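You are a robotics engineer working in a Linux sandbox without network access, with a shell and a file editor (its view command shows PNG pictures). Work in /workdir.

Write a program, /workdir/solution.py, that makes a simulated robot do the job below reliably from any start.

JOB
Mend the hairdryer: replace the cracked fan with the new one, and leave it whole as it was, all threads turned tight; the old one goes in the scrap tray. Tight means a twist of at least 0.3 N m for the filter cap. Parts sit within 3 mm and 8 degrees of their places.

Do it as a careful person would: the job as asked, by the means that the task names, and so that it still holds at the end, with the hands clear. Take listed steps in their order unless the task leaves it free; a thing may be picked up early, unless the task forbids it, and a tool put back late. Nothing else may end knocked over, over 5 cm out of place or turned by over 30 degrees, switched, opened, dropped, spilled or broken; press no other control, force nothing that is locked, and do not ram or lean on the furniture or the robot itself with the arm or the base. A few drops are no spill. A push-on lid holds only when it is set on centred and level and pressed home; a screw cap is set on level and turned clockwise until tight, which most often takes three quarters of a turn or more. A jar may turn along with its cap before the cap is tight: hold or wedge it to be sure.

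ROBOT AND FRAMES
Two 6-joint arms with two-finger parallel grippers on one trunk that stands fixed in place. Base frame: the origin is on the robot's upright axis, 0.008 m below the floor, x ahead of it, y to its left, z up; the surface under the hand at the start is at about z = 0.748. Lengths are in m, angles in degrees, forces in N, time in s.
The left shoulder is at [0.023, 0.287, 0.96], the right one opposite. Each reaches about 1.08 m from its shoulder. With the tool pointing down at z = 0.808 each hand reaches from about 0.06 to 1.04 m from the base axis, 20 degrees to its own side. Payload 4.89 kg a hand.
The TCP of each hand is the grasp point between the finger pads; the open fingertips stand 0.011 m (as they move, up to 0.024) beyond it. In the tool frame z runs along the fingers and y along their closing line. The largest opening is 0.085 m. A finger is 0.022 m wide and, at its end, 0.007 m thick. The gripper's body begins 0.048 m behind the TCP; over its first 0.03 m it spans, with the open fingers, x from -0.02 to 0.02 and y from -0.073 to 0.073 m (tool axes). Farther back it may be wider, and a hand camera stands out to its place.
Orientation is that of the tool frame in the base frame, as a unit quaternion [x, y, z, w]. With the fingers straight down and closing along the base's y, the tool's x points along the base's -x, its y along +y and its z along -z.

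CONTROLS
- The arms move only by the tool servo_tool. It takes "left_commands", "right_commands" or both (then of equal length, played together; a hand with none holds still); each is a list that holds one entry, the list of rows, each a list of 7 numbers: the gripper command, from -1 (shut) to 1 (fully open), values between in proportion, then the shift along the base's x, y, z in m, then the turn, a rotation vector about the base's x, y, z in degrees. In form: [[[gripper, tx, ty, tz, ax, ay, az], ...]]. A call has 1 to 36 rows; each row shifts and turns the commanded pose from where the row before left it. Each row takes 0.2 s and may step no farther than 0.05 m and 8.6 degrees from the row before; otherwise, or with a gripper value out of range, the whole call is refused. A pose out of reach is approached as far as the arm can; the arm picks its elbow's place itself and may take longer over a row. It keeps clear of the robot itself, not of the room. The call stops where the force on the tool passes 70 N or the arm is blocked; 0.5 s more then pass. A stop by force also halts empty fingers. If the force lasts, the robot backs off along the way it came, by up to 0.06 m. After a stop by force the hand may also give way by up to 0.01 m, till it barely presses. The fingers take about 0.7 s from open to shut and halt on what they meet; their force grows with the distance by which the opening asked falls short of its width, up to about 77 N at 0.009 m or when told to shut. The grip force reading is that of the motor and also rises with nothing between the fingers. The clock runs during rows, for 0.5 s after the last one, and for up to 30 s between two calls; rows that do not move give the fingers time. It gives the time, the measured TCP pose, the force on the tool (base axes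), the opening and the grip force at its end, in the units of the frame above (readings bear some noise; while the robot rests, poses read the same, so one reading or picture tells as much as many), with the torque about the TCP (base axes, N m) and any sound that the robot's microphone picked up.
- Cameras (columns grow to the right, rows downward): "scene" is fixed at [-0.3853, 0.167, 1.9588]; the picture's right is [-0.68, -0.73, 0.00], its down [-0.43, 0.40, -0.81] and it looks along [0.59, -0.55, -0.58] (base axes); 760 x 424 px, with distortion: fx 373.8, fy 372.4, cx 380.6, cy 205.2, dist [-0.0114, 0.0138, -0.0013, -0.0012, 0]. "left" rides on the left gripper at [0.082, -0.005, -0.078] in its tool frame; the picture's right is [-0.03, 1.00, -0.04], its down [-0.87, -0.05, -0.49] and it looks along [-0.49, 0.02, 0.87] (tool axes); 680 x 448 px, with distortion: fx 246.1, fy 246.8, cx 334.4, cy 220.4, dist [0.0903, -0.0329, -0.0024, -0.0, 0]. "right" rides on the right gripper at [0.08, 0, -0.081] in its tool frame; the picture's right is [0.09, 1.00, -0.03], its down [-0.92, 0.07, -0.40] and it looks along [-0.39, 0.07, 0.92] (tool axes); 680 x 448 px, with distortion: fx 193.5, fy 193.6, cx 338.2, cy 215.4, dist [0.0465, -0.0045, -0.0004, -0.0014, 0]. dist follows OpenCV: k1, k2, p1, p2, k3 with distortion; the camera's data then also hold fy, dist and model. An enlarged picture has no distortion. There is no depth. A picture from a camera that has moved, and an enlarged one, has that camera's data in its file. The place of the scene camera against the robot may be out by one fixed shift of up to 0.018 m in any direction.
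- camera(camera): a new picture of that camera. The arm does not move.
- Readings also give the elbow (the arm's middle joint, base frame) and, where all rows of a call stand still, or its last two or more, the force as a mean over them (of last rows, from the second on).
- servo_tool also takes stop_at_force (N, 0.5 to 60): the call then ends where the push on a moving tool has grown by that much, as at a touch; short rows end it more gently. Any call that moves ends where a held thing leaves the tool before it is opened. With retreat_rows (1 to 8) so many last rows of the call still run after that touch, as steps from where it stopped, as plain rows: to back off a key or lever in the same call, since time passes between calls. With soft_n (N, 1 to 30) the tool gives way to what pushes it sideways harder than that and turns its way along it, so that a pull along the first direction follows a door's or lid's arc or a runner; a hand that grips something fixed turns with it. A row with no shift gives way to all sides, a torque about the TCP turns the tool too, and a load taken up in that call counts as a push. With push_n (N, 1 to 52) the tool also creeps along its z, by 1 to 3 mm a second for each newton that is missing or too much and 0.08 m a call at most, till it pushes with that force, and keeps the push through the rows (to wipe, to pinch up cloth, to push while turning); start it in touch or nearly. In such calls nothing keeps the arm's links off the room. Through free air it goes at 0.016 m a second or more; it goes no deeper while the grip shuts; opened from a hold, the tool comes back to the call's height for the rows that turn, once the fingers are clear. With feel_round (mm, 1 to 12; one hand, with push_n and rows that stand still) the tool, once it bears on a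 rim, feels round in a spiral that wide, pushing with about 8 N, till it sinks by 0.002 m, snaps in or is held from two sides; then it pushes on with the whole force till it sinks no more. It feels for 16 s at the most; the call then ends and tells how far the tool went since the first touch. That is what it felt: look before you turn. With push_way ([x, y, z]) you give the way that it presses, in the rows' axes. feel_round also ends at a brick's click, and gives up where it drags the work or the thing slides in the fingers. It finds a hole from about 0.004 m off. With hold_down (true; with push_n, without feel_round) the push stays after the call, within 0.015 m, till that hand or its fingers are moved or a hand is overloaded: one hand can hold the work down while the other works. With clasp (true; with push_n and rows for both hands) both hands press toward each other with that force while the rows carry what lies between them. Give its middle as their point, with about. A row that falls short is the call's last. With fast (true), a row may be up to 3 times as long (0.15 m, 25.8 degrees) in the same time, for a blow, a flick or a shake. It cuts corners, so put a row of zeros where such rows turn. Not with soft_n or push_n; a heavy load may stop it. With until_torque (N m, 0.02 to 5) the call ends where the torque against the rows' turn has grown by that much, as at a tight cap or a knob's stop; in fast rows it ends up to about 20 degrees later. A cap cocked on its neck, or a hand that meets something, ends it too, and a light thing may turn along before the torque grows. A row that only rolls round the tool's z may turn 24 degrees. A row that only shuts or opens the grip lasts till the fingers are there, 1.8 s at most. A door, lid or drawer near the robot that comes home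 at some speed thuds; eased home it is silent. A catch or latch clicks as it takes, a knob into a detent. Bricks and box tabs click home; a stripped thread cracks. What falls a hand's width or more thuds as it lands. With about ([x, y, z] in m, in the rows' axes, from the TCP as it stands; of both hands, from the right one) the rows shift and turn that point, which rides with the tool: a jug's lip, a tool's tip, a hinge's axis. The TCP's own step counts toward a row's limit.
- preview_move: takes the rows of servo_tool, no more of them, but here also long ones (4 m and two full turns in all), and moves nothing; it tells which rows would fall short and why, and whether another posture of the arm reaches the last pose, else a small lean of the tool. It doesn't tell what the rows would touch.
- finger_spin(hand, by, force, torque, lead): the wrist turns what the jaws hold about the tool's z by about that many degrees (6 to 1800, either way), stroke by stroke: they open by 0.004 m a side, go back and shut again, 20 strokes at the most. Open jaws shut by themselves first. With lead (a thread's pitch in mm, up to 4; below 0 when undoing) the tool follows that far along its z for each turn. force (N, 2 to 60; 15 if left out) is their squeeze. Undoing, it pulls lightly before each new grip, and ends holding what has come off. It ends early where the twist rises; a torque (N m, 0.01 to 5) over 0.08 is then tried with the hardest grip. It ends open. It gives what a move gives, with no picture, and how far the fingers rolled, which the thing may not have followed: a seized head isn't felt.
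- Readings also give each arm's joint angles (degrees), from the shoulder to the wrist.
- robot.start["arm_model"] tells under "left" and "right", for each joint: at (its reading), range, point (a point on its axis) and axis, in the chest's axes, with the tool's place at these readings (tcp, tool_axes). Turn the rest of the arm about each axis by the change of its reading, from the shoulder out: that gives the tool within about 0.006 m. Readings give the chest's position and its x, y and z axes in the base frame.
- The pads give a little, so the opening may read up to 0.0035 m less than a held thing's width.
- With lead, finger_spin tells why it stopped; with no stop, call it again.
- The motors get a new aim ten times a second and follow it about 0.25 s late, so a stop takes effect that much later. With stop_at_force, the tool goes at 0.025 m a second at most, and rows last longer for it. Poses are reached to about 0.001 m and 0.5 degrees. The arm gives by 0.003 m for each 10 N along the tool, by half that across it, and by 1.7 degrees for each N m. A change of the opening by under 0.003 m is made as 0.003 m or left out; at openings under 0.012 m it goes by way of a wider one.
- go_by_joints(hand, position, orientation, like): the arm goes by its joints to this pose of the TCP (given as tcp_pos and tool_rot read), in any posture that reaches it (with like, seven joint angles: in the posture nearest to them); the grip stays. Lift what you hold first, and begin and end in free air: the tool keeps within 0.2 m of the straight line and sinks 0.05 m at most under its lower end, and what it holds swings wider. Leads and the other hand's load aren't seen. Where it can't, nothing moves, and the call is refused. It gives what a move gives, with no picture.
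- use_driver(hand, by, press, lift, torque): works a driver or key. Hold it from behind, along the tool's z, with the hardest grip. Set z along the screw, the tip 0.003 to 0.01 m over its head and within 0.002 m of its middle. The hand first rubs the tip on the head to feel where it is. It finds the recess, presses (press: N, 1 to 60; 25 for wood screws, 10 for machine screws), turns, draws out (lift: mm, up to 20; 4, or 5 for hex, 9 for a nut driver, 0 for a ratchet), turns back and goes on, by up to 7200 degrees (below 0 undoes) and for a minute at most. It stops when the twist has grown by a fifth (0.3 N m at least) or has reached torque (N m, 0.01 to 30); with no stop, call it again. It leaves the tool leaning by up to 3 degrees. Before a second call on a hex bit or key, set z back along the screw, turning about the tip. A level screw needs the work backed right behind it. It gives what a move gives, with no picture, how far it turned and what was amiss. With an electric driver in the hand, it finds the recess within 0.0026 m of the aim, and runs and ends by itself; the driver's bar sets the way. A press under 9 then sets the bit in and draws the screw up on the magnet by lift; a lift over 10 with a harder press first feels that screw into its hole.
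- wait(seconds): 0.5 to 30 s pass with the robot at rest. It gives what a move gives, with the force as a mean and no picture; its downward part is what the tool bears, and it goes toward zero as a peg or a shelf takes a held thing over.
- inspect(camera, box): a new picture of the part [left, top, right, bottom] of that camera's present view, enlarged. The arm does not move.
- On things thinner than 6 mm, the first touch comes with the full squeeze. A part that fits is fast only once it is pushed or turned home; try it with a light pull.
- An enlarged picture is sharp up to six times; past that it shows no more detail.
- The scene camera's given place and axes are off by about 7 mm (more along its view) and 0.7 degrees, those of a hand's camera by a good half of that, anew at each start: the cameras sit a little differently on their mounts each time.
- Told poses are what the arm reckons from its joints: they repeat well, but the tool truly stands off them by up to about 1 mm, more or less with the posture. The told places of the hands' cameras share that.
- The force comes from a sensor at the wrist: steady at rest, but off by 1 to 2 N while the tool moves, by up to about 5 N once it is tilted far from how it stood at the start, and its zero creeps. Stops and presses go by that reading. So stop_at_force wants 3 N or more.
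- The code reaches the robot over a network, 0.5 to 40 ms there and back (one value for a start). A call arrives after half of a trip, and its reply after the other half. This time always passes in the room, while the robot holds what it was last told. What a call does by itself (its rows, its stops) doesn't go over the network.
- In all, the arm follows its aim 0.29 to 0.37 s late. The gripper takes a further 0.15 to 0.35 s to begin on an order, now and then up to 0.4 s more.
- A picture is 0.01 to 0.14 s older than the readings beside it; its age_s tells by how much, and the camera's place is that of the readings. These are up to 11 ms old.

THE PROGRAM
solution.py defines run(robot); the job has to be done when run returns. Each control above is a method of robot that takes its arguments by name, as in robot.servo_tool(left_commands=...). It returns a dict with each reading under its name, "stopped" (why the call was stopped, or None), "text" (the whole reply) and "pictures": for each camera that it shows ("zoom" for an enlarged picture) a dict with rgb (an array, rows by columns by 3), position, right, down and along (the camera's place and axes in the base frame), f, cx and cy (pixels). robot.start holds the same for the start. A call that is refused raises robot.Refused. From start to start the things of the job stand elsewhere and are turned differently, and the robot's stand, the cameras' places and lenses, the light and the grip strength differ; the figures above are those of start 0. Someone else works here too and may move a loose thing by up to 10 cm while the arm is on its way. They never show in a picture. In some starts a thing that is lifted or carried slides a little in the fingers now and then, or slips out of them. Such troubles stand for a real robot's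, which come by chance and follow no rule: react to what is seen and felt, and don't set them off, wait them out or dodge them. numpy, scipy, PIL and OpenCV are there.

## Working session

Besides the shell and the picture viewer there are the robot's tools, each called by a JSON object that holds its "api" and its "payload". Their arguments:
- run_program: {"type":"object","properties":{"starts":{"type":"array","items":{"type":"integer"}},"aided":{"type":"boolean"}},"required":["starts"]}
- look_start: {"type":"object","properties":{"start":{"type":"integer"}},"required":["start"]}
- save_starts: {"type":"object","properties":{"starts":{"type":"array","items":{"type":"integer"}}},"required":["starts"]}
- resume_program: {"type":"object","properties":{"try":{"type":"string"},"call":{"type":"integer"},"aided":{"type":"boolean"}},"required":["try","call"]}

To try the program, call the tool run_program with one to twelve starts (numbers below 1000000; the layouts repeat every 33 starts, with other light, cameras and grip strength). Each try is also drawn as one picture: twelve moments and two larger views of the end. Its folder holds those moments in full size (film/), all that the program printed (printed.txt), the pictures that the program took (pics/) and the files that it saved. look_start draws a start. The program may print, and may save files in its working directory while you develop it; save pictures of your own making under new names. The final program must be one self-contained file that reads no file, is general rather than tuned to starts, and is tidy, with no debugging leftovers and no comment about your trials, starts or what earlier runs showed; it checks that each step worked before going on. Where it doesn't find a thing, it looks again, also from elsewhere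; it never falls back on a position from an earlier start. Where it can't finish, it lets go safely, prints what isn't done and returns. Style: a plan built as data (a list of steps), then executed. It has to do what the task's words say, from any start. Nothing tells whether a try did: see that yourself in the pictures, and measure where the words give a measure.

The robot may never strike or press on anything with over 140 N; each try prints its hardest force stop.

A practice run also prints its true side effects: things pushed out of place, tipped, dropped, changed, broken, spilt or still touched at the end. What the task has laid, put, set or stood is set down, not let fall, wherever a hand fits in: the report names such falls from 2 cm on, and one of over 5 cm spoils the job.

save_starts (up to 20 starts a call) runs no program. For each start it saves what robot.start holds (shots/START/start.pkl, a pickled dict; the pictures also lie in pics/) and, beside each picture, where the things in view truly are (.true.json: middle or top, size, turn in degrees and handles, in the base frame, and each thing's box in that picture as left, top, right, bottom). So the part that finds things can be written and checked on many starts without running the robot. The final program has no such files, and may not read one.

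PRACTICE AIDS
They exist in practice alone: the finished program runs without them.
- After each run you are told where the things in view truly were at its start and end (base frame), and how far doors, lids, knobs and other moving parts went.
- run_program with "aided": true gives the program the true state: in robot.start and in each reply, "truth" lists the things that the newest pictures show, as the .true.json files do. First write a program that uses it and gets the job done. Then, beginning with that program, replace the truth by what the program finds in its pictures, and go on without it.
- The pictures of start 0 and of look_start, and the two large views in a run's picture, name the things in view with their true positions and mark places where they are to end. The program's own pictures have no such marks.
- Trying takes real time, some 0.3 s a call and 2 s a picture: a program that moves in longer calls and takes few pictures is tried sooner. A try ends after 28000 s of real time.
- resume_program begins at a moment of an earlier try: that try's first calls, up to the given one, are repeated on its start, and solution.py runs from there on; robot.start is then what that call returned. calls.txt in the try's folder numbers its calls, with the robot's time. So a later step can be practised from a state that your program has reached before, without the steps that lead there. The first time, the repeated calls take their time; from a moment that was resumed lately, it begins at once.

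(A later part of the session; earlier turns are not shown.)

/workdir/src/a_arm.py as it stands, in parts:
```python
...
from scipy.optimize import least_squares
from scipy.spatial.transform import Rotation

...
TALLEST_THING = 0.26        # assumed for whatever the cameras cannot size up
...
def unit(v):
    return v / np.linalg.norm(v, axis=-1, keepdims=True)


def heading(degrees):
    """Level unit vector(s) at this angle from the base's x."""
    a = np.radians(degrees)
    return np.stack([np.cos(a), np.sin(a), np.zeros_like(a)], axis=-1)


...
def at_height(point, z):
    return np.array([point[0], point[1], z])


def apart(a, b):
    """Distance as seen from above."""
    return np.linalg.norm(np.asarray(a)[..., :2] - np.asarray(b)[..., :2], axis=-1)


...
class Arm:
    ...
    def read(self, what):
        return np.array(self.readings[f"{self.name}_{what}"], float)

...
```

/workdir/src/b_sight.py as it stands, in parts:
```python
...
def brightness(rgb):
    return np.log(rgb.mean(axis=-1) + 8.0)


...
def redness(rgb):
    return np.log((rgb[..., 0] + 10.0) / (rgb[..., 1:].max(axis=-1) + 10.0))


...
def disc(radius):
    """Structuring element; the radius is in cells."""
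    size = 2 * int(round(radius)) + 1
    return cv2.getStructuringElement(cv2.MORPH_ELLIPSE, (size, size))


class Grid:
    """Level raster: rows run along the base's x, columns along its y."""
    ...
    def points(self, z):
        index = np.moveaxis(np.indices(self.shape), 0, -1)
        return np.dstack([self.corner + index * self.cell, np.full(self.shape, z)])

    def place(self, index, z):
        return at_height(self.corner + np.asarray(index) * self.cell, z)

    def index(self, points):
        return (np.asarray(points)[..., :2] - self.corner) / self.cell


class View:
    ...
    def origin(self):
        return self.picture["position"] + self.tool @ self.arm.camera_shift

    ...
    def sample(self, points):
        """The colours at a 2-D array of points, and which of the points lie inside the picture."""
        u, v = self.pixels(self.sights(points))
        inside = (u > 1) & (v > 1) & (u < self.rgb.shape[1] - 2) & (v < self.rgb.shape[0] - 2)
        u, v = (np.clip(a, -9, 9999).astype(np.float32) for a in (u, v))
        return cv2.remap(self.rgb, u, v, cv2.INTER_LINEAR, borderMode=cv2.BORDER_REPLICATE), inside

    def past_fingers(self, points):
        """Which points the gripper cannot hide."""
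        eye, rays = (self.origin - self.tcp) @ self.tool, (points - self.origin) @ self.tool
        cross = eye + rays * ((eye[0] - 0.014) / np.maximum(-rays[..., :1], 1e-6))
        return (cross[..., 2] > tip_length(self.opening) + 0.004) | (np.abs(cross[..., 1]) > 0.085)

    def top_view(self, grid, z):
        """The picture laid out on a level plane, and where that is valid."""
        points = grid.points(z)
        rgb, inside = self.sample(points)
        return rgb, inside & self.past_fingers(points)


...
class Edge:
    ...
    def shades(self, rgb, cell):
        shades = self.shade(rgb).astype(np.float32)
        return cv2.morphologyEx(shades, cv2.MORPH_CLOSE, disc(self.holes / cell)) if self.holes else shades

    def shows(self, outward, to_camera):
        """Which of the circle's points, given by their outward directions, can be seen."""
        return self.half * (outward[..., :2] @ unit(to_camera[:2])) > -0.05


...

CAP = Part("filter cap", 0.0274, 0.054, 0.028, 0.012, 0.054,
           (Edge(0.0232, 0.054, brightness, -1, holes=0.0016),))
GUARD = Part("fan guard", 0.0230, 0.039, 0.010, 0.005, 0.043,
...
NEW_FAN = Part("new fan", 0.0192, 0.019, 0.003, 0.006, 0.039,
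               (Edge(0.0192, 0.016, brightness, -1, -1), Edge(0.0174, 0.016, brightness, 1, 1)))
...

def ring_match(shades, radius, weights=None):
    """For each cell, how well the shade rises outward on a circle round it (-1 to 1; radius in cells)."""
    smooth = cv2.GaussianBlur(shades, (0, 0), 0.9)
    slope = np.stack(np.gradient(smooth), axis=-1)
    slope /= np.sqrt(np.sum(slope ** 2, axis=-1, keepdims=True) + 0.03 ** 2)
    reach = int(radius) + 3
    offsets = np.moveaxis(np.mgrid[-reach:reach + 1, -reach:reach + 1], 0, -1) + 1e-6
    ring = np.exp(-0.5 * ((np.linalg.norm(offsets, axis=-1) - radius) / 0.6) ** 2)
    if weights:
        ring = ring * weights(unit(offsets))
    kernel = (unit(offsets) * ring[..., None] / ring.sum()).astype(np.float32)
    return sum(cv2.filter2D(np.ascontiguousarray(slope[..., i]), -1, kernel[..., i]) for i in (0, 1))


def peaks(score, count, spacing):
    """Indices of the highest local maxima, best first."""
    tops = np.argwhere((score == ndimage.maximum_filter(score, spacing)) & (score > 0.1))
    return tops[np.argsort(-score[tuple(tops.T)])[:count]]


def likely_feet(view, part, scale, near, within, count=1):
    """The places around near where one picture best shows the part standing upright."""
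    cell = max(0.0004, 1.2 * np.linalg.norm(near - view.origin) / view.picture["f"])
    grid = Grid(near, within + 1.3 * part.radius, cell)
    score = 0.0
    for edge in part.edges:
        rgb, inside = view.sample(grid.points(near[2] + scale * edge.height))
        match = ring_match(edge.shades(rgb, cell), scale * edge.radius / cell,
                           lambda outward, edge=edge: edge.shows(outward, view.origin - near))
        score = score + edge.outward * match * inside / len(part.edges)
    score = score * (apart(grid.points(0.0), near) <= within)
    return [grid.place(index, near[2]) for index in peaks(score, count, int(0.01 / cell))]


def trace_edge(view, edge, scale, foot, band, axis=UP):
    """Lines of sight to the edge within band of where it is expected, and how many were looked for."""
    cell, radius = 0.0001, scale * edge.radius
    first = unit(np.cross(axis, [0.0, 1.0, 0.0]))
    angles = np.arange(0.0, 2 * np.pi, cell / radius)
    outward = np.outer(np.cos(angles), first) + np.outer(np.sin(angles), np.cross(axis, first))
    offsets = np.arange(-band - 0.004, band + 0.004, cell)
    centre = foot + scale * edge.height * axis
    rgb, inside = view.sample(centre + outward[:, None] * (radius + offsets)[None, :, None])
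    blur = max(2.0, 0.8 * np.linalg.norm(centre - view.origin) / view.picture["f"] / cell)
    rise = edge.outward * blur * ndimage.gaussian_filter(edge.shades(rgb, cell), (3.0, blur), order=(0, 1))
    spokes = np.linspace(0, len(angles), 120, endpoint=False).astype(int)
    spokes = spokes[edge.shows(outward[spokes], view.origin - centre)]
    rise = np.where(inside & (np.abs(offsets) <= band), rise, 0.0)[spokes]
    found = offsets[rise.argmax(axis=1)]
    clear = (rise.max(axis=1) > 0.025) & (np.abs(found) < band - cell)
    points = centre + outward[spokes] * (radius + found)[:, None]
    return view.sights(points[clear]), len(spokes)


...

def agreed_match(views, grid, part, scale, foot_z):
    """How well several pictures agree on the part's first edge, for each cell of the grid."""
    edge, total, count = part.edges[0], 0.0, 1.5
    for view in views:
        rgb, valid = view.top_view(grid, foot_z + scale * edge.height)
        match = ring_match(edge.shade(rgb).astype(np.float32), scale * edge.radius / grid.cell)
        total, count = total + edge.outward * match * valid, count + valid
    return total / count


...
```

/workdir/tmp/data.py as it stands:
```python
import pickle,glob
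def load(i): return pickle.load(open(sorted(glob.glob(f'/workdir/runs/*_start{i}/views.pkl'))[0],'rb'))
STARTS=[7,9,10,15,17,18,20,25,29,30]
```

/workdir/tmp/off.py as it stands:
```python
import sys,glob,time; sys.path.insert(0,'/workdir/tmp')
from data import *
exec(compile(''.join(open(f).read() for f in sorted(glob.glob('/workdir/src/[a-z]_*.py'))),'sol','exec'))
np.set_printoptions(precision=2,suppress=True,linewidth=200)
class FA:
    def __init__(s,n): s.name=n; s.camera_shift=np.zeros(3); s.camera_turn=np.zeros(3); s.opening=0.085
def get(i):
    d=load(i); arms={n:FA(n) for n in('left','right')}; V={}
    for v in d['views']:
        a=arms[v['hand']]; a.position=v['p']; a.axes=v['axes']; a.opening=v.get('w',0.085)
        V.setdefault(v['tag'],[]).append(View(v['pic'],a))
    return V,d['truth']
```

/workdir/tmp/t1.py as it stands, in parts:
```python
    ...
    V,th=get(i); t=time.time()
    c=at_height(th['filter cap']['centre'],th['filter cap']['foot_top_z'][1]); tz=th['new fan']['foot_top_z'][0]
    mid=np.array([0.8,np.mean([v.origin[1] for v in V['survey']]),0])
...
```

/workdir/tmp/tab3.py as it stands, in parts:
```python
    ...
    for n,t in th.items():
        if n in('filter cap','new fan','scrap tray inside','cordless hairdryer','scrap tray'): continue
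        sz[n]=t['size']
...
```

```bash
cd /workdir; sed -i 's/Edge(0.0232, 0.054/Edge(0.0229, 0.054/' src/b_sight.py
cat > src/c_bench.py <<'E'


# --------------------------------------------------------------------------- the table and what stands on it

def grown(mask, radius):
    return cv2.dilate(mask.astype(np.uint8), disc(radius)) > 0


def opened(mask, radius):
    return cv2.morphologyEx(mask.astype(np.uint8), cv2.MORPH_OPEN, disc(radius)) > 0


def bare_table(views, grid, table_z, dryer):
    """Where each picture shows bare table top, where each is valid, and where they agree on bare table."""
    tops, valid = zip(*(view.top_view(grid, table_z) for view in views))
    valid = np.array(valid)
    logs = np.array([cv2.GaussianBlur(np.log(top + 8.0), (0, 0), 1.1) for top in tops])
    slope = np.sqrt(np.mean(np.sum(np.square(np.gradient(logs, axis=(1, 2))), axis=0), axis=-1))
    around = valid & (apart(grid.points(0.0), dryer) < 0.2)
    plain = np.array([s < max(0.008, 3.2 * np.percentile(s[a], 20)) if a.sum() > 500 else s < 0.008
                      for s, a in zip(slope, around)]) & valid
    change = logs - np.median(logs[plain & around], axis=0)
    light = change.mean(axis=-1)
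    plain &= (np.abs(light + 0.05) < 0.4) & (np.abs(change - light[..., None]).max(axis=-1) < 0.06)
    plain = np.array([opened(mask, 2) for mask in plain])
    surely = plain.sum(axis=0) >= np.maximum(0.6 * valid.sum(axis=0), 3)
    bare = []
    for mask in plain:
        labels, count = ndimage.label(mask)
        overlap = np.bincount(labels[surely & mask], minlength=count + 1) * grid.cell ** 2
        bare.append(grown((overlap > 0.003)[labels], 1))
    bare = np.array(bare)
    return bare, valid, bare.sum(axis=0) >= 2


def carve_heights(views, grid, table_z, dryer):
    """The height of whatever stands on each cell of the table, and where the table is bare.

    Space that a camera looks through onto bare table is empty. What is left stands on the table; what hides
    bare table from most cameras is solid too, even where one can see through beneath it.
    """
    bare, valid, table = bare_table(views, grid, table_z, dryer)
    hidden = valid & ~bare & ~grown(~table, 2)
    cells = np.argwhere(opened(table, 6))
    outline = cv2.convexHull(np.vstack([cells, cells + [grid.shape[0], 0]])[:, ::-1].astype(np.int32))
    over_table = ~grown(cv2.fillConvexPoly(np.zeros(grid.shape, np.uint8), outline, 1) == 0, 4)
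    standing, heights = over_table & ~table, np.zeros(grid.shape)
    for height in np.arange(0.01, TALLEST_THING + 0.001, 0.01):
        heights[opened(standing, 1)] = height
        empty, solid = np.zeros(grid.shape), np.zeros(grid.shape)
        for view, sees, hides in zip(views, bare, hidden):
            spread = (view.origin[2] - table_z) / (view.origin[2] - table_z - height)
            row, column = grid.index(view.origin) * (1 - spread)
            onto_table = np.array([[spread, 0.0, column], [0.0, spread, row]])
            for votes, mask in ((empty, sees), (solid, hides)):
                votes += cv2.warpAffine(mask.astype(np.uint8), onto_table, grid.shape[::-1],
                                        flags=cv2.INTER_NEAREST | cv2.WARP_INVERSE_MAP)
        standing &= empty <= solid / 4
        heights[opened((solid >= 3) & (empty <= solid / 4) & over_table, 5)] = height + 0.01
    return np.minimum(heights, TALLEST_THING), table


@dataclass
class Tray:
    middle: np.ndarray      # of its floor
    yaw: float
    half_size: np.ndarray

    FLOOR, RIM = 0.004, 0.028

    def inset(self, points):
        """How far points lie inside the tray's outline."""
        local = (points - self.middle) @ heading(np.array([self.yaw, self.yaw + 90.0])).T
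        return np.min(self.half_size - np.abs(local), axis=-1)


def find_tray(views, grid, table_z):
    """The red patch of a tray's size, or None."""
    red, seen = 0.0, 0.0
    for view in views:
        rgb, valid = view.top_view(grid, table_z + 0.7 * Tray.RIM)
        red, seen = red + ((redness(rgb) > 0.28) & valid), seen + valid
    labels, count = ndimage.label(opened(ndimage.binary_fill_holes(red > 0.45 * seen), 0.004 / grid.cell))
    for label in range(1, count + 1):
        cells = np.argwhere(labels == label).astype(np.float32)
        middle, size, yaw = cv2.minAreaRect(cells)
        if 0.075 < min(size) * grid.cell and max(size) * grid.cell < 0.15 and len(cells) > 0.6 * size[0] * size[1]:
            return Tray(grid.place(middle, table_z + Tray.FLOOR), yaw, np.array(size) * grid.cell / 2)
    return None
E
cat > tmp/t2.py <<'E'
from off import *
ims=[]
for i in (list(map(int,sys.argv[1:])) or STARTS):
    V,th=get(i); t=time.time()
    c=at_height(th['filter cap']['centre'],th['filter cap']['foot_top_z'][1]); tz=th['new fan']['foot_top_z'][0]
    grid=Grid(c,np.array([0.32,0.5]),0.0025)
    H,T=carve_heights(V['survey'],grid,tz,c)
    tr=find_tray(V['survey'],grid,tz)
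    s=(c[2]-tz)/.178
    sc=agreed_match(V['survey'],grid,NEW_FAN,s,tz); pk=peaks(sc,3,9)
    print(i,'%.1fs'%(time.time()-t),(tr.middle-th['scrap tray inside']['top'])*1e3,tr.half_size*2e3,[(round(apart(grid.place(p,0),th['new fan']['centre'])*1e3),round(float(sc[tuple(p)]),2)) for p in pk])
    im=cv2.applyColorMap((H/0.26*255).astype(np.uint8),cv2.COLORMAP_JET); im[H==0]=(60,60,60); im[(H==0)&T]=(170,170,170)
    for v in load(i)['views']:
      for x in v['truth']:
        if 'centre' in x and x['name'] not in('dryer leaflet','cordless hairdryer','scrap tray'):
            r,cc=grid.index(x['centre']); cv2.circle(im,(int(cc),int(r)),int(x['size'][0]/2/.0025),(255,255,255),1)
    im=im[::-1,::-1].copy(); cv2.putText(im,str(i),(3,250),0,0.7,(0,255,255),2); ims.append(im)
while len(ims)%4: ims.append(ims[0]*0)
cv2.imwrite('a.png',np.vstack([np.hstack(ims[i:i+4]) for i in range(0,len(ims),4)]))
E
cd tmp; python3 t2.py
```

```text
7 0.7s [-2.    0.54  1.  ] [120.74 107.42] [(300, 0.57), (322, 0.38), (284, 0.37)]
9 0.6s [-3.25  0.25  0.  ] [106.21 124.1 ] [(533, 0.64), (229, 0.42), (272, 0.34)]
10 0.5s [-2.17 -2.01  1.  ] [111.35 113.66] [(357, 0.47), (259, 0.4), (331, 0.34)]
15 0.5s [-4.25  2.25  0.  ] [112.5 117.5] [(344, 0.5), (290, 0.37), (311, 0.36)]
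17 0.6s [ 2.11 -3.1   0.  ] [131.  116.4] [(345, 0.53), (263, 0.38), (166, 0.35)]
18 0.5s [-1.37 -3.12  0.  ] [120.96 105.94] [(271, 0.6), (388, 0.38), (350, 0.38)]
20 0.6s [-3.86 -0.16  0.  ] [120.2  112.19] [(257, 0.51), (325, 0.34), (313, 0.33)]
25 0.6s [-0.87 -1.44  0.  ] [119.32 106.18] [(327, 0.62), (249, 0.38), (311, 0.35)]
29 0.6s [ 1.1  -0.79  0.  ] [112.25 117.7 ] [(481, 0.54), (520, 0.42), (507, 0.41)]
30 0.6s [-1. -8.  0.] [115. 115.] [(494, 0.52), (154, 0.42), (127, 0.36)]
```

View /workdir/tmp/a.png

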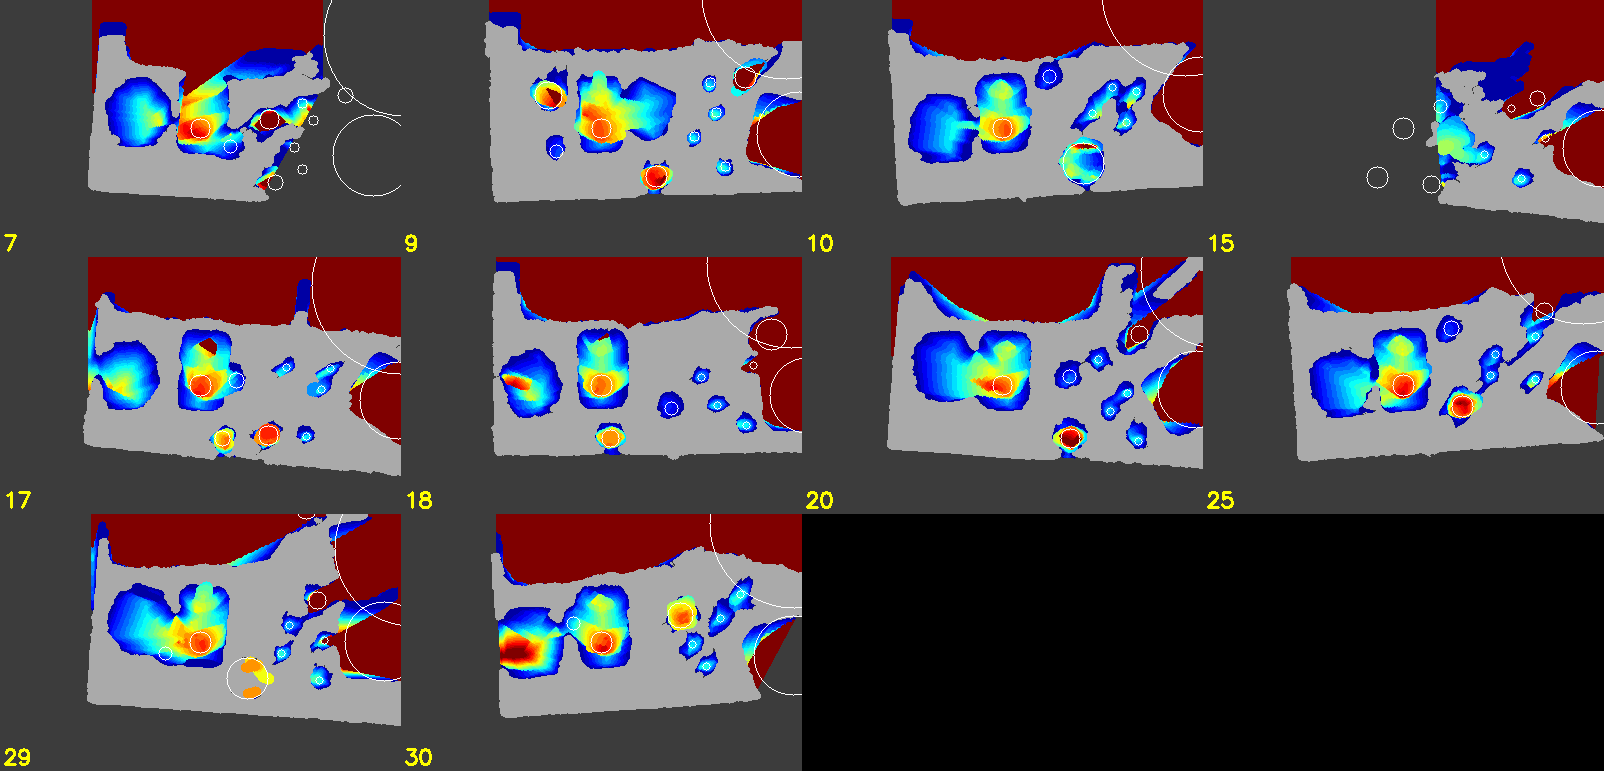

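```bash
cd /workdir; python3 - <<'E'
s=open('src/c_bench.py').read()
s=s.replace("""    change = logs - np.median(logs[plain & around], axis=0)
""","""    same_camera = np.array([[a.arm is b.arm for b in views] for a in views])
    change = np.array([log - np.median(logs[same][(plain & around)[same]], axis=0)
                       for log, same in zip(logs, same_camera)])
""")
open('src/c_bench.py','w').write(s)
E
cat > tmp/t3.py <<'E'
from off import *
ims=[]
for i,ks in [(29,[4,5,6,7,10,11]),(10,[4,5,6,7,10,11])]:
    V,th=get(i)
    c=at_height(th['filter cap']['centre'],th['filter cap']['foot_top_z'][1]); tz=th['new fan']['foot_top_z'][0]
    grid=Grid(c,np.array([0.32,0.5]),0.0025)
    bare,valid,T=bare_table(V['survey'],grid,tz,c)[:3]
    for k in ks:
        im=np.clip(V['survey'][k].top_view(grid,tz)[0]*1.3,0,255).astype(np.uint8)[:,:,::-1].copy()
        im[bare[k]]=(im[bare[k]]*[0.7,1,0.7]).astype(np.uint8); im[~valid[k]]//=3
        ims.append(im[::-1,::-1])
cv2.imwrite('a.png',np.vstack([np.hstack(ims[i:i+4]) for i in range(0,len(ims),4)]))
E
cd tmp; python3 t3.py
```

```text
(no output)
```

View /workdir/tmp/a.png

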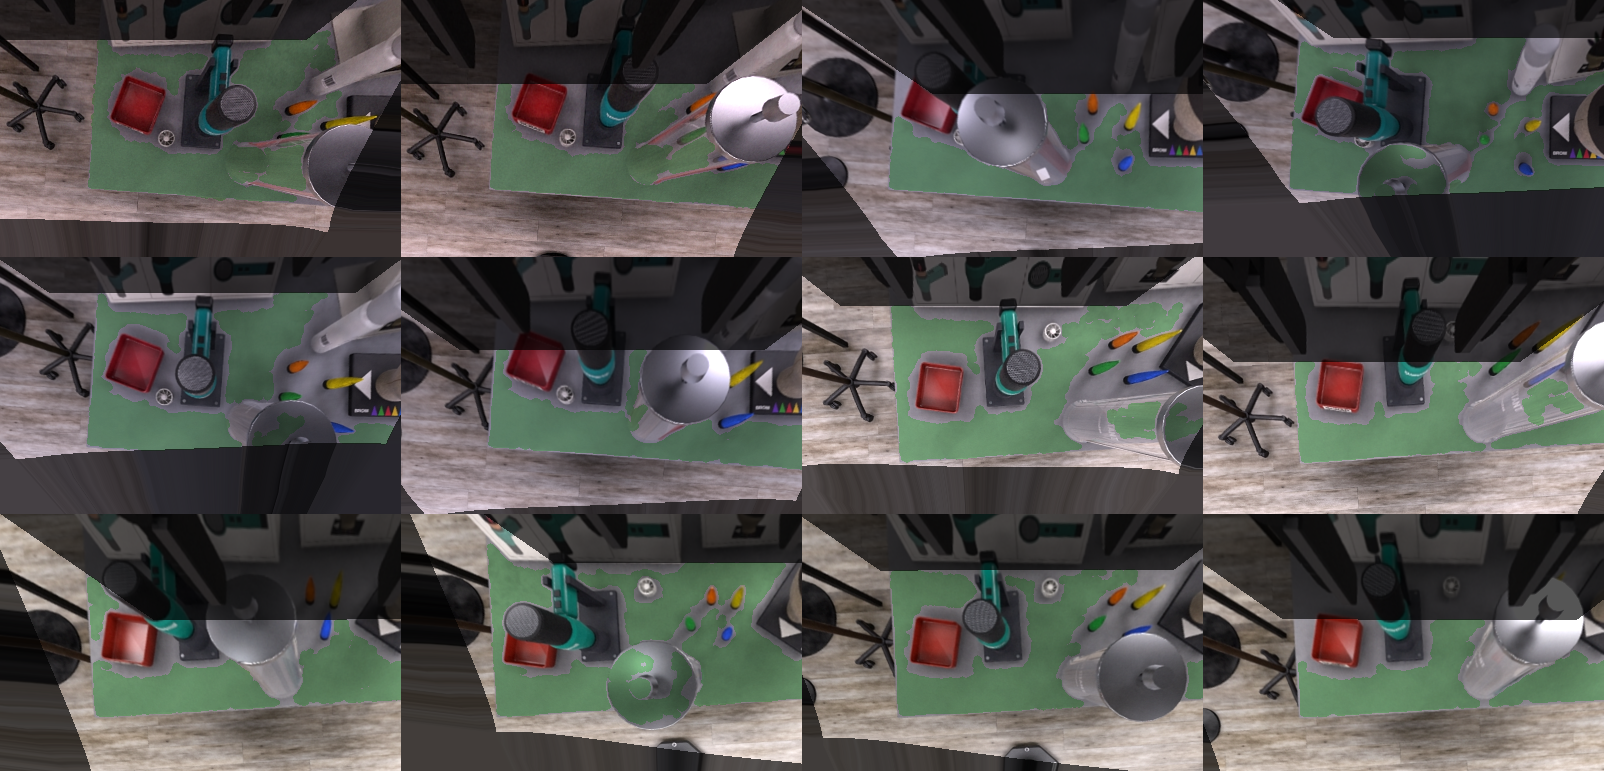

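```bash
cd /workdir; cat > tmp/ed.py <<'E'
import re
def sub(path,old,new):
    s=open(path).read(); assert s.count(old)==1,(s.count(old),old[:60]); open(path,'w').write(s.replace(old,new))
def redef(path,name,new):
    """replace a top-level def/class, or a method (name starts with a dot)"""
    s=open(path).read()
    if name.startswith('.'):
        m=re.search(r'^(    @\w+\n)?    def '+name[1:]+r'\(.*?(?=^    def |^    @|^\S|\Z)',s,re.S|re.M); 
    else:
        m=re.search(r'^(@[^\n]+\n)?(def|class) '+name+r'\b.*?(?=^\S|\Z)',s,re.S|re.M)
    assert m,name
    tail=re.search(r'\n*\Z',m.group(0)).group(0)
    open(path,'w').write(s[:m.start()]+(new.strip('\n')+tail if new else '')+s[m.end():])
E
python3 - <<'E'
import sys; sys.path.insert(0,'tmp')
from ed import *
B='src/b_sight.py'; C='src/c_bench.py'
sub(B,"disc(self.holes / cell))","disc(self.holes // cell))")
redef(B,'.shows','')
sub(B,"if self.holes else shades\n\n@dataclass","if self.holes else shades\n\n\n@dataclass")
sub(B,"spokes[edge.shows(outward[spokes], view.origin - centre)]","spokes[edge.half * outward[spokes] @ (view.origin - centre) >= 0.0]")
redef(B,'ring_match','''
def slopes(shades):
    """The direction in which the shade rises, as complex numbers of length near 1 on every clear edge."""
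    down, right = np.gradient(cv2.GaussianBlur(shades, (0, 0), 0.9))
    return (down + 1j * right) / np.sqrt(down ** 2 + right ** 2 + 0.03 ** 2)


def ring_mean(field, radius, turns):
    """Round each cell, the mean of a complex field on a circle, unwound by so many turns (radius in cells)."""
    rows, columns = np.ogrid[-int(radius) - 3:int(radius) + 4, -int(radius) - 3:int(radius) + 4]
    offsets = -rows - 1j * columns
    ring = np.exp(-0.5 * ((np.abs(offsets) - radius) / 0.6) ** 2)
    return fftconvolve(field, (ring / ring.sum() * np.exp(-1j * turns * np.angle(offsets))).astype(np.complex64), "same")


def part_match(views, grid, part, scale, foot_z):
    """For each cell, how well the pictures show the part standing upright there (about 1 at best)."""
    total, count = 0.0, 0.1 * len(views)
    for view, edge in itertools.product(views, part.edges):
        points = grid.points(foot_z + scale * edge.height)
        rgb, valid = view.sample(points)
        if len(views) > 1:
            valid &= view.past_fingers(points)
        field, radius = slopes(edge.shades(rgb, grid.cell)), scale * edge.radius / grid.cell
        match = ring_mean(field, radius, 1)
        if edge.half:
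            side = edge.half * unit((view.origin - points)[..., :2] + 1e-9) @ [1.0, 1.0j]
            match = match + (ring_mean(field, radius, 0) / side + ring_mean(field, radius, 2) * side) / 2
        total, count = total + edge.outward * match.real * valid, count + valid
    return total / count
''')
redef(B,'likely_feet','''
def likely_feet(view, part, scale, near, within, count=1):
    """The places around near where one picture best shows the part standing upright."""
    cell = max(0.0004, 1.2 * np.linalg.norm(near - view.origin) / view.picture["f"])
    grid = Grid(near, within + 1.3 * part.radius, cell)
    score = part_match([view], grid, part, scale, near[2]) * (apart(grid.points(0.0), near) <= within)
    return [grid.place(index, near[2]) for index in peaks(score, count, int(0.01 / cell))]
''')
redef(B,'agreed_match','')
sub(B,'agreed_match(views','part_match(views')
sub('src/a_arm.py',"from scipy.spatial","from scipy.signal import fftconvolve\nfrom scipy.spatial")
sub(C,'''@dataclass
class Tray:''','''def round_tops(views, grid, table_z):
    """Level circles on which the pictures agree, as (centre, radius): lids show where clear or grey walls do not."""
    heights, radii = np.arange(0.13, TALLEST_THING, 0.006), np.arange(0.02, 0.064, 0.0025)
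    best, best_radius = [], []
    for height in heights:
        field, seen = 0.0, 1.5
        for view in views:
            rgb, valid = view.top_view(grid, table_z + height)
            field, seen = field + slopes(brightness(rgb)) ** 2 * valid, seen + valid
        rings = np.array([ring_mean((field / seen).astype(np.complex64), r / grid.cell, 2).real for r in radii])
        best.append(rings.max(axis=0))
        best_radius.append(radii[rings.argmax(axis=0)])
    best, best_radius = np.dstack(best), np.dstack(best_radius)
    return [(grid.place(index[:2], table_z + heights[index[2]]), best_radius[tuple(index)], best[tuple(index)])
            for index in peaks(best, 12, 21) if best[tuple(index)] > 0.2]


@dataclass
class Tray:''')
E
cat > tmp/t4.py <<'E'
from off import *
for i in STARTS:
    V,th=get(i); t=time.time()
    c=at_height(th['filter cap']['centre'],th['filter cap']['foot_top_z'][1]); tz=th['new fan']['foot_top_z'][0]
    grid=Grid(c,np.array([0.25,0.4]),0.0025); s=(c[2]-tz)/.178
    allt=[x for v in load(i)['views'] for x in v['truth'] if 'centre' in x]
    def nm(p):
        x=min(allt,key=lambda x:apart(x['centre'],p)); return x['name'].split()[-1] if apart(x['centre'],p)<0.02 else '?'
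    print(i,' '.join(f'{nm(p)} h{(p[2]-tz)*1e3:.0f} r{r*1e3:.0f} {q:.2f};' for p,r,q in round_tops(V['survey'],grid,tz)[:7]),'%.1fs'%(time.time()-t))
    grid=Grid(c,np.array([0.25,0.4]),0.0016)
    sc=part_match(V['survey'],grid,NEW_FAN,s,tz); pk=peaks(sc,4,9)
    print('    fan',[(round(apart(grid.place(p,0),th['new fan']['centre'])*1e3),round(float(sc[tuple(p)]),2)) for p in pk])
E
cd tmp; python3 t4.py
```

```text
7 cap h178 r22 0.60; can h166 r22 0.45; box h148 r20 0.38; ? h142 r20 0.37; ? h184 r20 0.33; ? h184 r22 0.25; ? h172 r27 0.24; 1.9s
    fan [(1, 0.28), (312, 0.2), (292, 0.19), (229, 0.19)]
9 cap h184 r22 0.61; bottle h190 r25 0.48; bottle h172 r27 0.47; massager h142 r32 0.43; ? h232 r20 0.25; ? h226 r22 0.25; ? h256 r25 0.24; 1.9s
    fan [(3, 0.29), (495, 0.24), (476, 0.2), (534, 0.2)]
10 cap h178 r22 0.60; jar h220 r50 0.52; ? h238 r22 0.25; ? h250 r22 0.23; ? h256 r20 0.23; ? h220 r42 0.22; ? h250 r40 0.22; 1.9s
    fan [(1, 0.41), (286, 0.19), (37, 0.19), (250, 0.18)]
15 cap h178 r22 0.60; bottle h190 r25 0.51; can h190 r20 0.46; ? h130 r20 0.29; box h130 r20 0.28; ? h250 r20 0.25; ? h202 r20 0.23; 1.9s
    fan [(308, 0.19), (210, 0.18), (298, 0.18), (308, 0.18)]
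17 cap h190 r22 0.58; can h214 r20 0.49; box h154 r20 0.35; ? h256 r20 0.26; ? h232 r20 0.25; ? h244 r40 0.20; ? h172 r22 0.20; 1.9s
    fan [(3, 0.23), (305, 0.19), (301, 0.18), (295, 0.17)]
18 cap h178 r22 0.62; can h184 r20 0.59; ? h226 r22 0.23; ? h250 r20 0.23; ? h250 r37 0.22; ? h250 r20 0.22; ? h250 r22 0.21; 1.9s
    fan [(1, 0.52), (318, 0.2), (213, 0.2), (311, 0.19)]
20 cap h172 r22 0.62; can h166 r22 0.39; can h184 r20 0.37; ? h166 r32 0.22; ? h214 r20 0.21; ? h208 r27 0.21; ? h238 r35 0.21; 1.8s
    fan [(2, 0.24), (218, 0.16), (224, 0.16), (224, 0.16)]
25 cap h190 r25 0.58; bottle h190 r25 0.54; ? h250 r20 0.27; ? h226 r22 0.25; ? h250 r40 0.22; ? h136 r20 0.22; ? h208 r25 0.21; 1.9s
    fan [(1, 0.54), (309, 0.27), (203, 0.19), (37, 0.18)]
29 cap h184 r22 0.66; can h190 r20 0.45; jar h226 r52 0.39; ? h256 r20 0.28; ? h214 r20 0.28; ? h202 r20 0.27; ? h238 r20 0.24; 1.8s
    fan [(2, 0.34), (139, 0.21), (451, 0.18), (456, 0.17)]
30 cap h184 r25 0.57; duster h142 r27 0.31; ? h226 r22 0.26; ? h238 r25 0.22; ? h214 r25 0.21; ? h214 r25 0.21; ? h160 r20 0.20; 1.8s
    fan [(10, 0.3), (457, 0.25), (429, 0.21), (434, 0.21)]
```

```bash
cd /workdir && ls . src tmp runs | head -150 && cat src/a_arm.py
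```

```text
.:
pics
runs
shots
solution.py
src
start0
tmp

runs:
003_start0
004_start0
005_start0
006_start0
007_start0
008_start0
009_start0
010_start0
011_start0
012_start0
013_start0
014_start0
015_start10
015_start15
015_start17
015_start18
015_start20
015_start25
015_start29
015_start30
015_start7
015_start9

src:
a_arm.py
b_sight.py
c_bench.py

tmp:
a.png
data.py
e1.py
e2.py
e3.py
e4.py
e5.py
e6.py
e7.py
e8.py
e9.py
ed.py
lib.py
m_left_0.png
m_left_12.png
m_left_6.png
m_right_0.png
m_right_12.png
m_right_6.png
m_scene_0.png
m_scene_12.png
m_scene_6.png
meas.py
mont.py
off.py
ortho0.py
t1.py
t2.py
t3.py
t4.py
tab.py
tab2.py
tab3.py
"""Replace the cracked fan of a hairdryer that stands, nozzle down, in a bench stand."""
import itertools
from dataclasses import dataclass

import cv2
import numpy as np
from scipy import ndimage
from scipy.optimize import least_squares
from scipy.signal import fftconvolve
from scipy.spatial.transform import Rotation

UP = np.array([0.0, 0.0, 1.0])
FULL_OPENING = 0.085
TALLEST_THING = 0.26        # assumed for whatever the cameras cannot size up
LONGEST_STRETCH = 0.803     # shoulder to wrist, with the elbow still a little bent
WIDEST_ROLL = 165.0


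class Failed(Exception):
    """A step did not have the effect that it should have had."""


class Slipped(Failed):
    """The part has left the fingers."""


def unit(v):
    return v / np.linalg.norm(v, axis=-1, keepdims=True)


def heading(degrees):
    """Level unit vector(s) at this angle from the base's x."""
    a = np.radians(degrees)
    return np.stack([np.cos(a), np.sin(a), np.zeros_like(a)], axis=-1)


def wrapped(degrees):
    return (degrees + 180.0) % 360.0 - 180.0


def at_height(point, z):
    return np.array([point[0], point[1], z])


def apart(a, b):
    """Distance as seen from above."""
    return np.linalg.norm(np.asarray(a)[..., :2] - np.asarray(b)[..., :2], axis=-1)


# --------------------------------------------------------------------------- arms

def tool_axes(yaw, pitch):
    """Tool frame(s) with a level closing line; the fingers lean by pitch toward the heading yaw."""
    yaw, pitch = np.broadcast_arrays(np.asarray(yaw, float), np.radians(pitch))
    ahead, c, s = heading(yaw), np.cos(pitch)[..., None], np.sin(pitch)[..., None]
    return np.stack([-c * ahead - s * UP, heading(yaw + 90.0), s * ahead - c * UP], axis=-1)


def tip_length(opening):
    """How far the fingertips stand beyond the TCP."""
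    return float(np.interp(opening, [0.0, 0.02, 0.04, 0.055, 0.07, 0.085], [0.024, 0.024, 0.022, 0.0197, 0.016, 0.011]))


def hand_balls(opening):
    """Balls (x, y, z, radius; tool frame) that cover fingers, gripper, camera and last wrist link."""
    half, tip = opening / 2, tip_length(opening)
    finger = [(half + 0.003, tip - 0.011, 0.010), (half + 0.008, tip - 0.030, 0.013),
              (half + 0.014, tip - 0.050, 0.018), (0.034 + 0.45 * half, -0.064, 0.021)]
    balls = [(0.0, side * y, z, r) for y, z, r in finger for side in (-1, 1)]
    balls += [(0.0, 0.0, -0.068, 0.024), (0.086, 0.0, -0.091, 0.031), (0.055, 0.0, -0.120, 0.026)]
    balls += [(0.0, 0.0, z, 0.042) for z in (-0.112, -0.15, -0.19, -0.23, -0.265)]
    return np.array(balls)


class Arm:
    """One arm: its readings, its kinematics and its plain moves."""

    def __init__(self, robot, name, readings):
        self.robot, self.name, self.readings = robot, name, readings
        self.side = 1.0 if name == "left" else -1.0
        self.shoulder = np.add(robot.start["chest position"], robot.start["arm_model"][name]["point"][0])
        self.rest = self.shoulder + [0.40, 0.0, 0.19]
        self.asked_opening = FULL_OPENING
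        self.camera_shift = np.zeros(3)
        self.camera_turn = np.zeros(3)
        self.holds = None

    def read(self, what):
        return np.array(self.readings[f"{self.name}_{what}"], float)

    @property
    def position(self):
        return self.read("tcp_pos")

    @property
    def axes(self):
        return Rotation.from_quat(self.read("tool_rot")).as_matrix()

    @property
    def opening(self):
        return float(self.read("grip_width"))

    @property
    def force(self):
        return self.read("contact_force")

    @property
    def yaw(self):
        """The tool's heading, counted on past half a turn as the wrist joint counts it."""
        joints, closing = self.read("joint angles"), self.axes[:, 1]
        by_joints = self.side * (joints[-1] - joints[0])
        return by_joints + wrapped(np.degrees(np.arctan2(-closing[0], closing[1])) - by_joints)

    @property
    def pitch(self):
        return np.degrees(np.arctan2(-self.axes[2, 0], -self.axes[2, 2]))

    def posture(self, position, yaw, pitch, opening):
        """For n poses: whether each is in reach, and the balls (n, m, 4) that cover hand, wrist and forearm."""
        position = np.atleast_2d(position)
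        yaw, pitch, _ = np.broadcast_arrays(yaw, pitch, position[:, 0])
        axes = tool_axes(yaw, pitch)
        along = axes[:, :, 2]
        wrist3 = position - 0.242 * along
        out = wrist3 - self.shoulder
        pan = np.degrees(np.arctan2(out[:, 1], out[:, 0])
                         + self.side * np.arcsin(np.clip(0.134 / apart(wrist3, self.shoulder), 0, 1)))
        across = heading(pan + 90.0)
        link = unit(np.cross(along, across))
        wrist2 = wrist3 - 0.1 * link
        wrist1 = wrist2 + self.side * 0.134 * across
        stretch = np.linalg.norm(wrist1 - self.shoulder, axis=1)
        line = unit(wrist1 - self.shoulder)
        foot = (stretch ** 2 + 0.425 ** 2 - 0.392 ** 2) / (2 * stretch)
        rise = np.sqrt(np.maximum(0.425 ** 2 - foot ** 2, 0.0))
        elbow = self.shoulder + foot[:, None] * line + rise[:, None] * np.cross(line, across)
        roll = np.degrees(np.arctan2(-np.sum(axes[:, :, 1] * link, 1), -np.sum(axes[:, :, 0] * link, 1)))
        roll = yaw - pan + wrapped(roll - (yaw - pan))
        in_reach = ((stretch < LONGEST_STRETCH) & (stretch > 0.25) & (np.abs(roll) < WIDEST_ROLL)
                    & (np.abs(np.sum(along * across, 1)) < 0.85))
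        hand = hand_balls(opening)
        links = [(wrist2 + wrist3) / 2, wrist2, (wrist1 + wrist2) / 2, wrist1]
        links += [wrist1 + t * (elbow - wrist1) for t in (0.12, 0.24, 0.36, 0.48)]
        centres = np.concatenate([position[:, None] + np.einsum("nij,mj->nmi", axes, hand[:, :3]),
                                  np.stack(links, axis=1)], axis=1)
        radii = np.broadcast_to(np.r_[hand[:, 3], [0.046] * len(links)], centres.shape[:2])
        return in_reach, np.concatenate([centres, radii[..., None]], axis=2)

    def play(self, steps, **options):
        """Play rows of (shift, turn) with the present grip; the reply of the last call made."""
        grip = float(np.clip(2 * self.asked_opening / FULL_OPENING - 1, -1, 1))
        rows = [[grip, *map(float, step)] for step in steps]
        for first in range(0, len(rows), 36):
            reply = self.robot.servo_tool(**{f"{self.name}_commands": [rows[first:first + 36]]}, **options)
            self.readings.update(reply)
            if reply["stopped"]:
                break
        return reply

    def stay(self, rows=2, **options):
        return self.play(np.zeros((rows, 6)), **options)

    def grip(self, opening):
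        self.asked_opening = opening
        return self.stay()

    def shift(self, by, step=0.03, **options):
        count = max(1, int(np.ceil(np.linalg.norm(by) / step)))
        return self.play([np.r_[np.asarray(by) / count, 0, 0, 0]] * count, **options)

    def move(self, position, yaw=None, pitch=None, step=0.035, **options):
        """Go in a straight line to a pose; the wrist winds by way of the yaws in between."""
        start = np.array([self.yaw, self.pitch])
        end = np.array([start[0] if yaw is None else yaw, start[1] if pitch is None else pitch])
        way = position - self.position
        count = int(max(1, np.ceil(np.linalg.norm(way) / step), np.ceil(np.linalg.norm(end - start) / 7.5)))
        frames = Rotation.from_matrix([self.axes, *tool_axes(*np.linspace(start, end, count + 1)[1:].T)])
        turns = (frames[1:] * frames[:-1].inv()).as_rotvec(degrees=True)
        return self.play([np.r_[way / count, turn] for turn in turns], **options)

    def settle(self, position, yaw, pitch):
        """Take out what is left of the way to a pose."""
        for _ in range(3):
            if np.linalg.norm(position - self.position) < 0.0003:
                return
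            self.move(position, yaw, pitch, step=0.01)
        if np.linalg.norm(position - self.position) > 0.004:
            raise Failed(f"the {self.name} hand does not get to where it should")

    def touch_down(self, depth, force=4.0):
        """Go down by depth at most; whether the hand, or what it holds, met something."""
        return bool(self.shift(-depth * UP, step=0.0015, stop_at_force=force)["stopped"])
```

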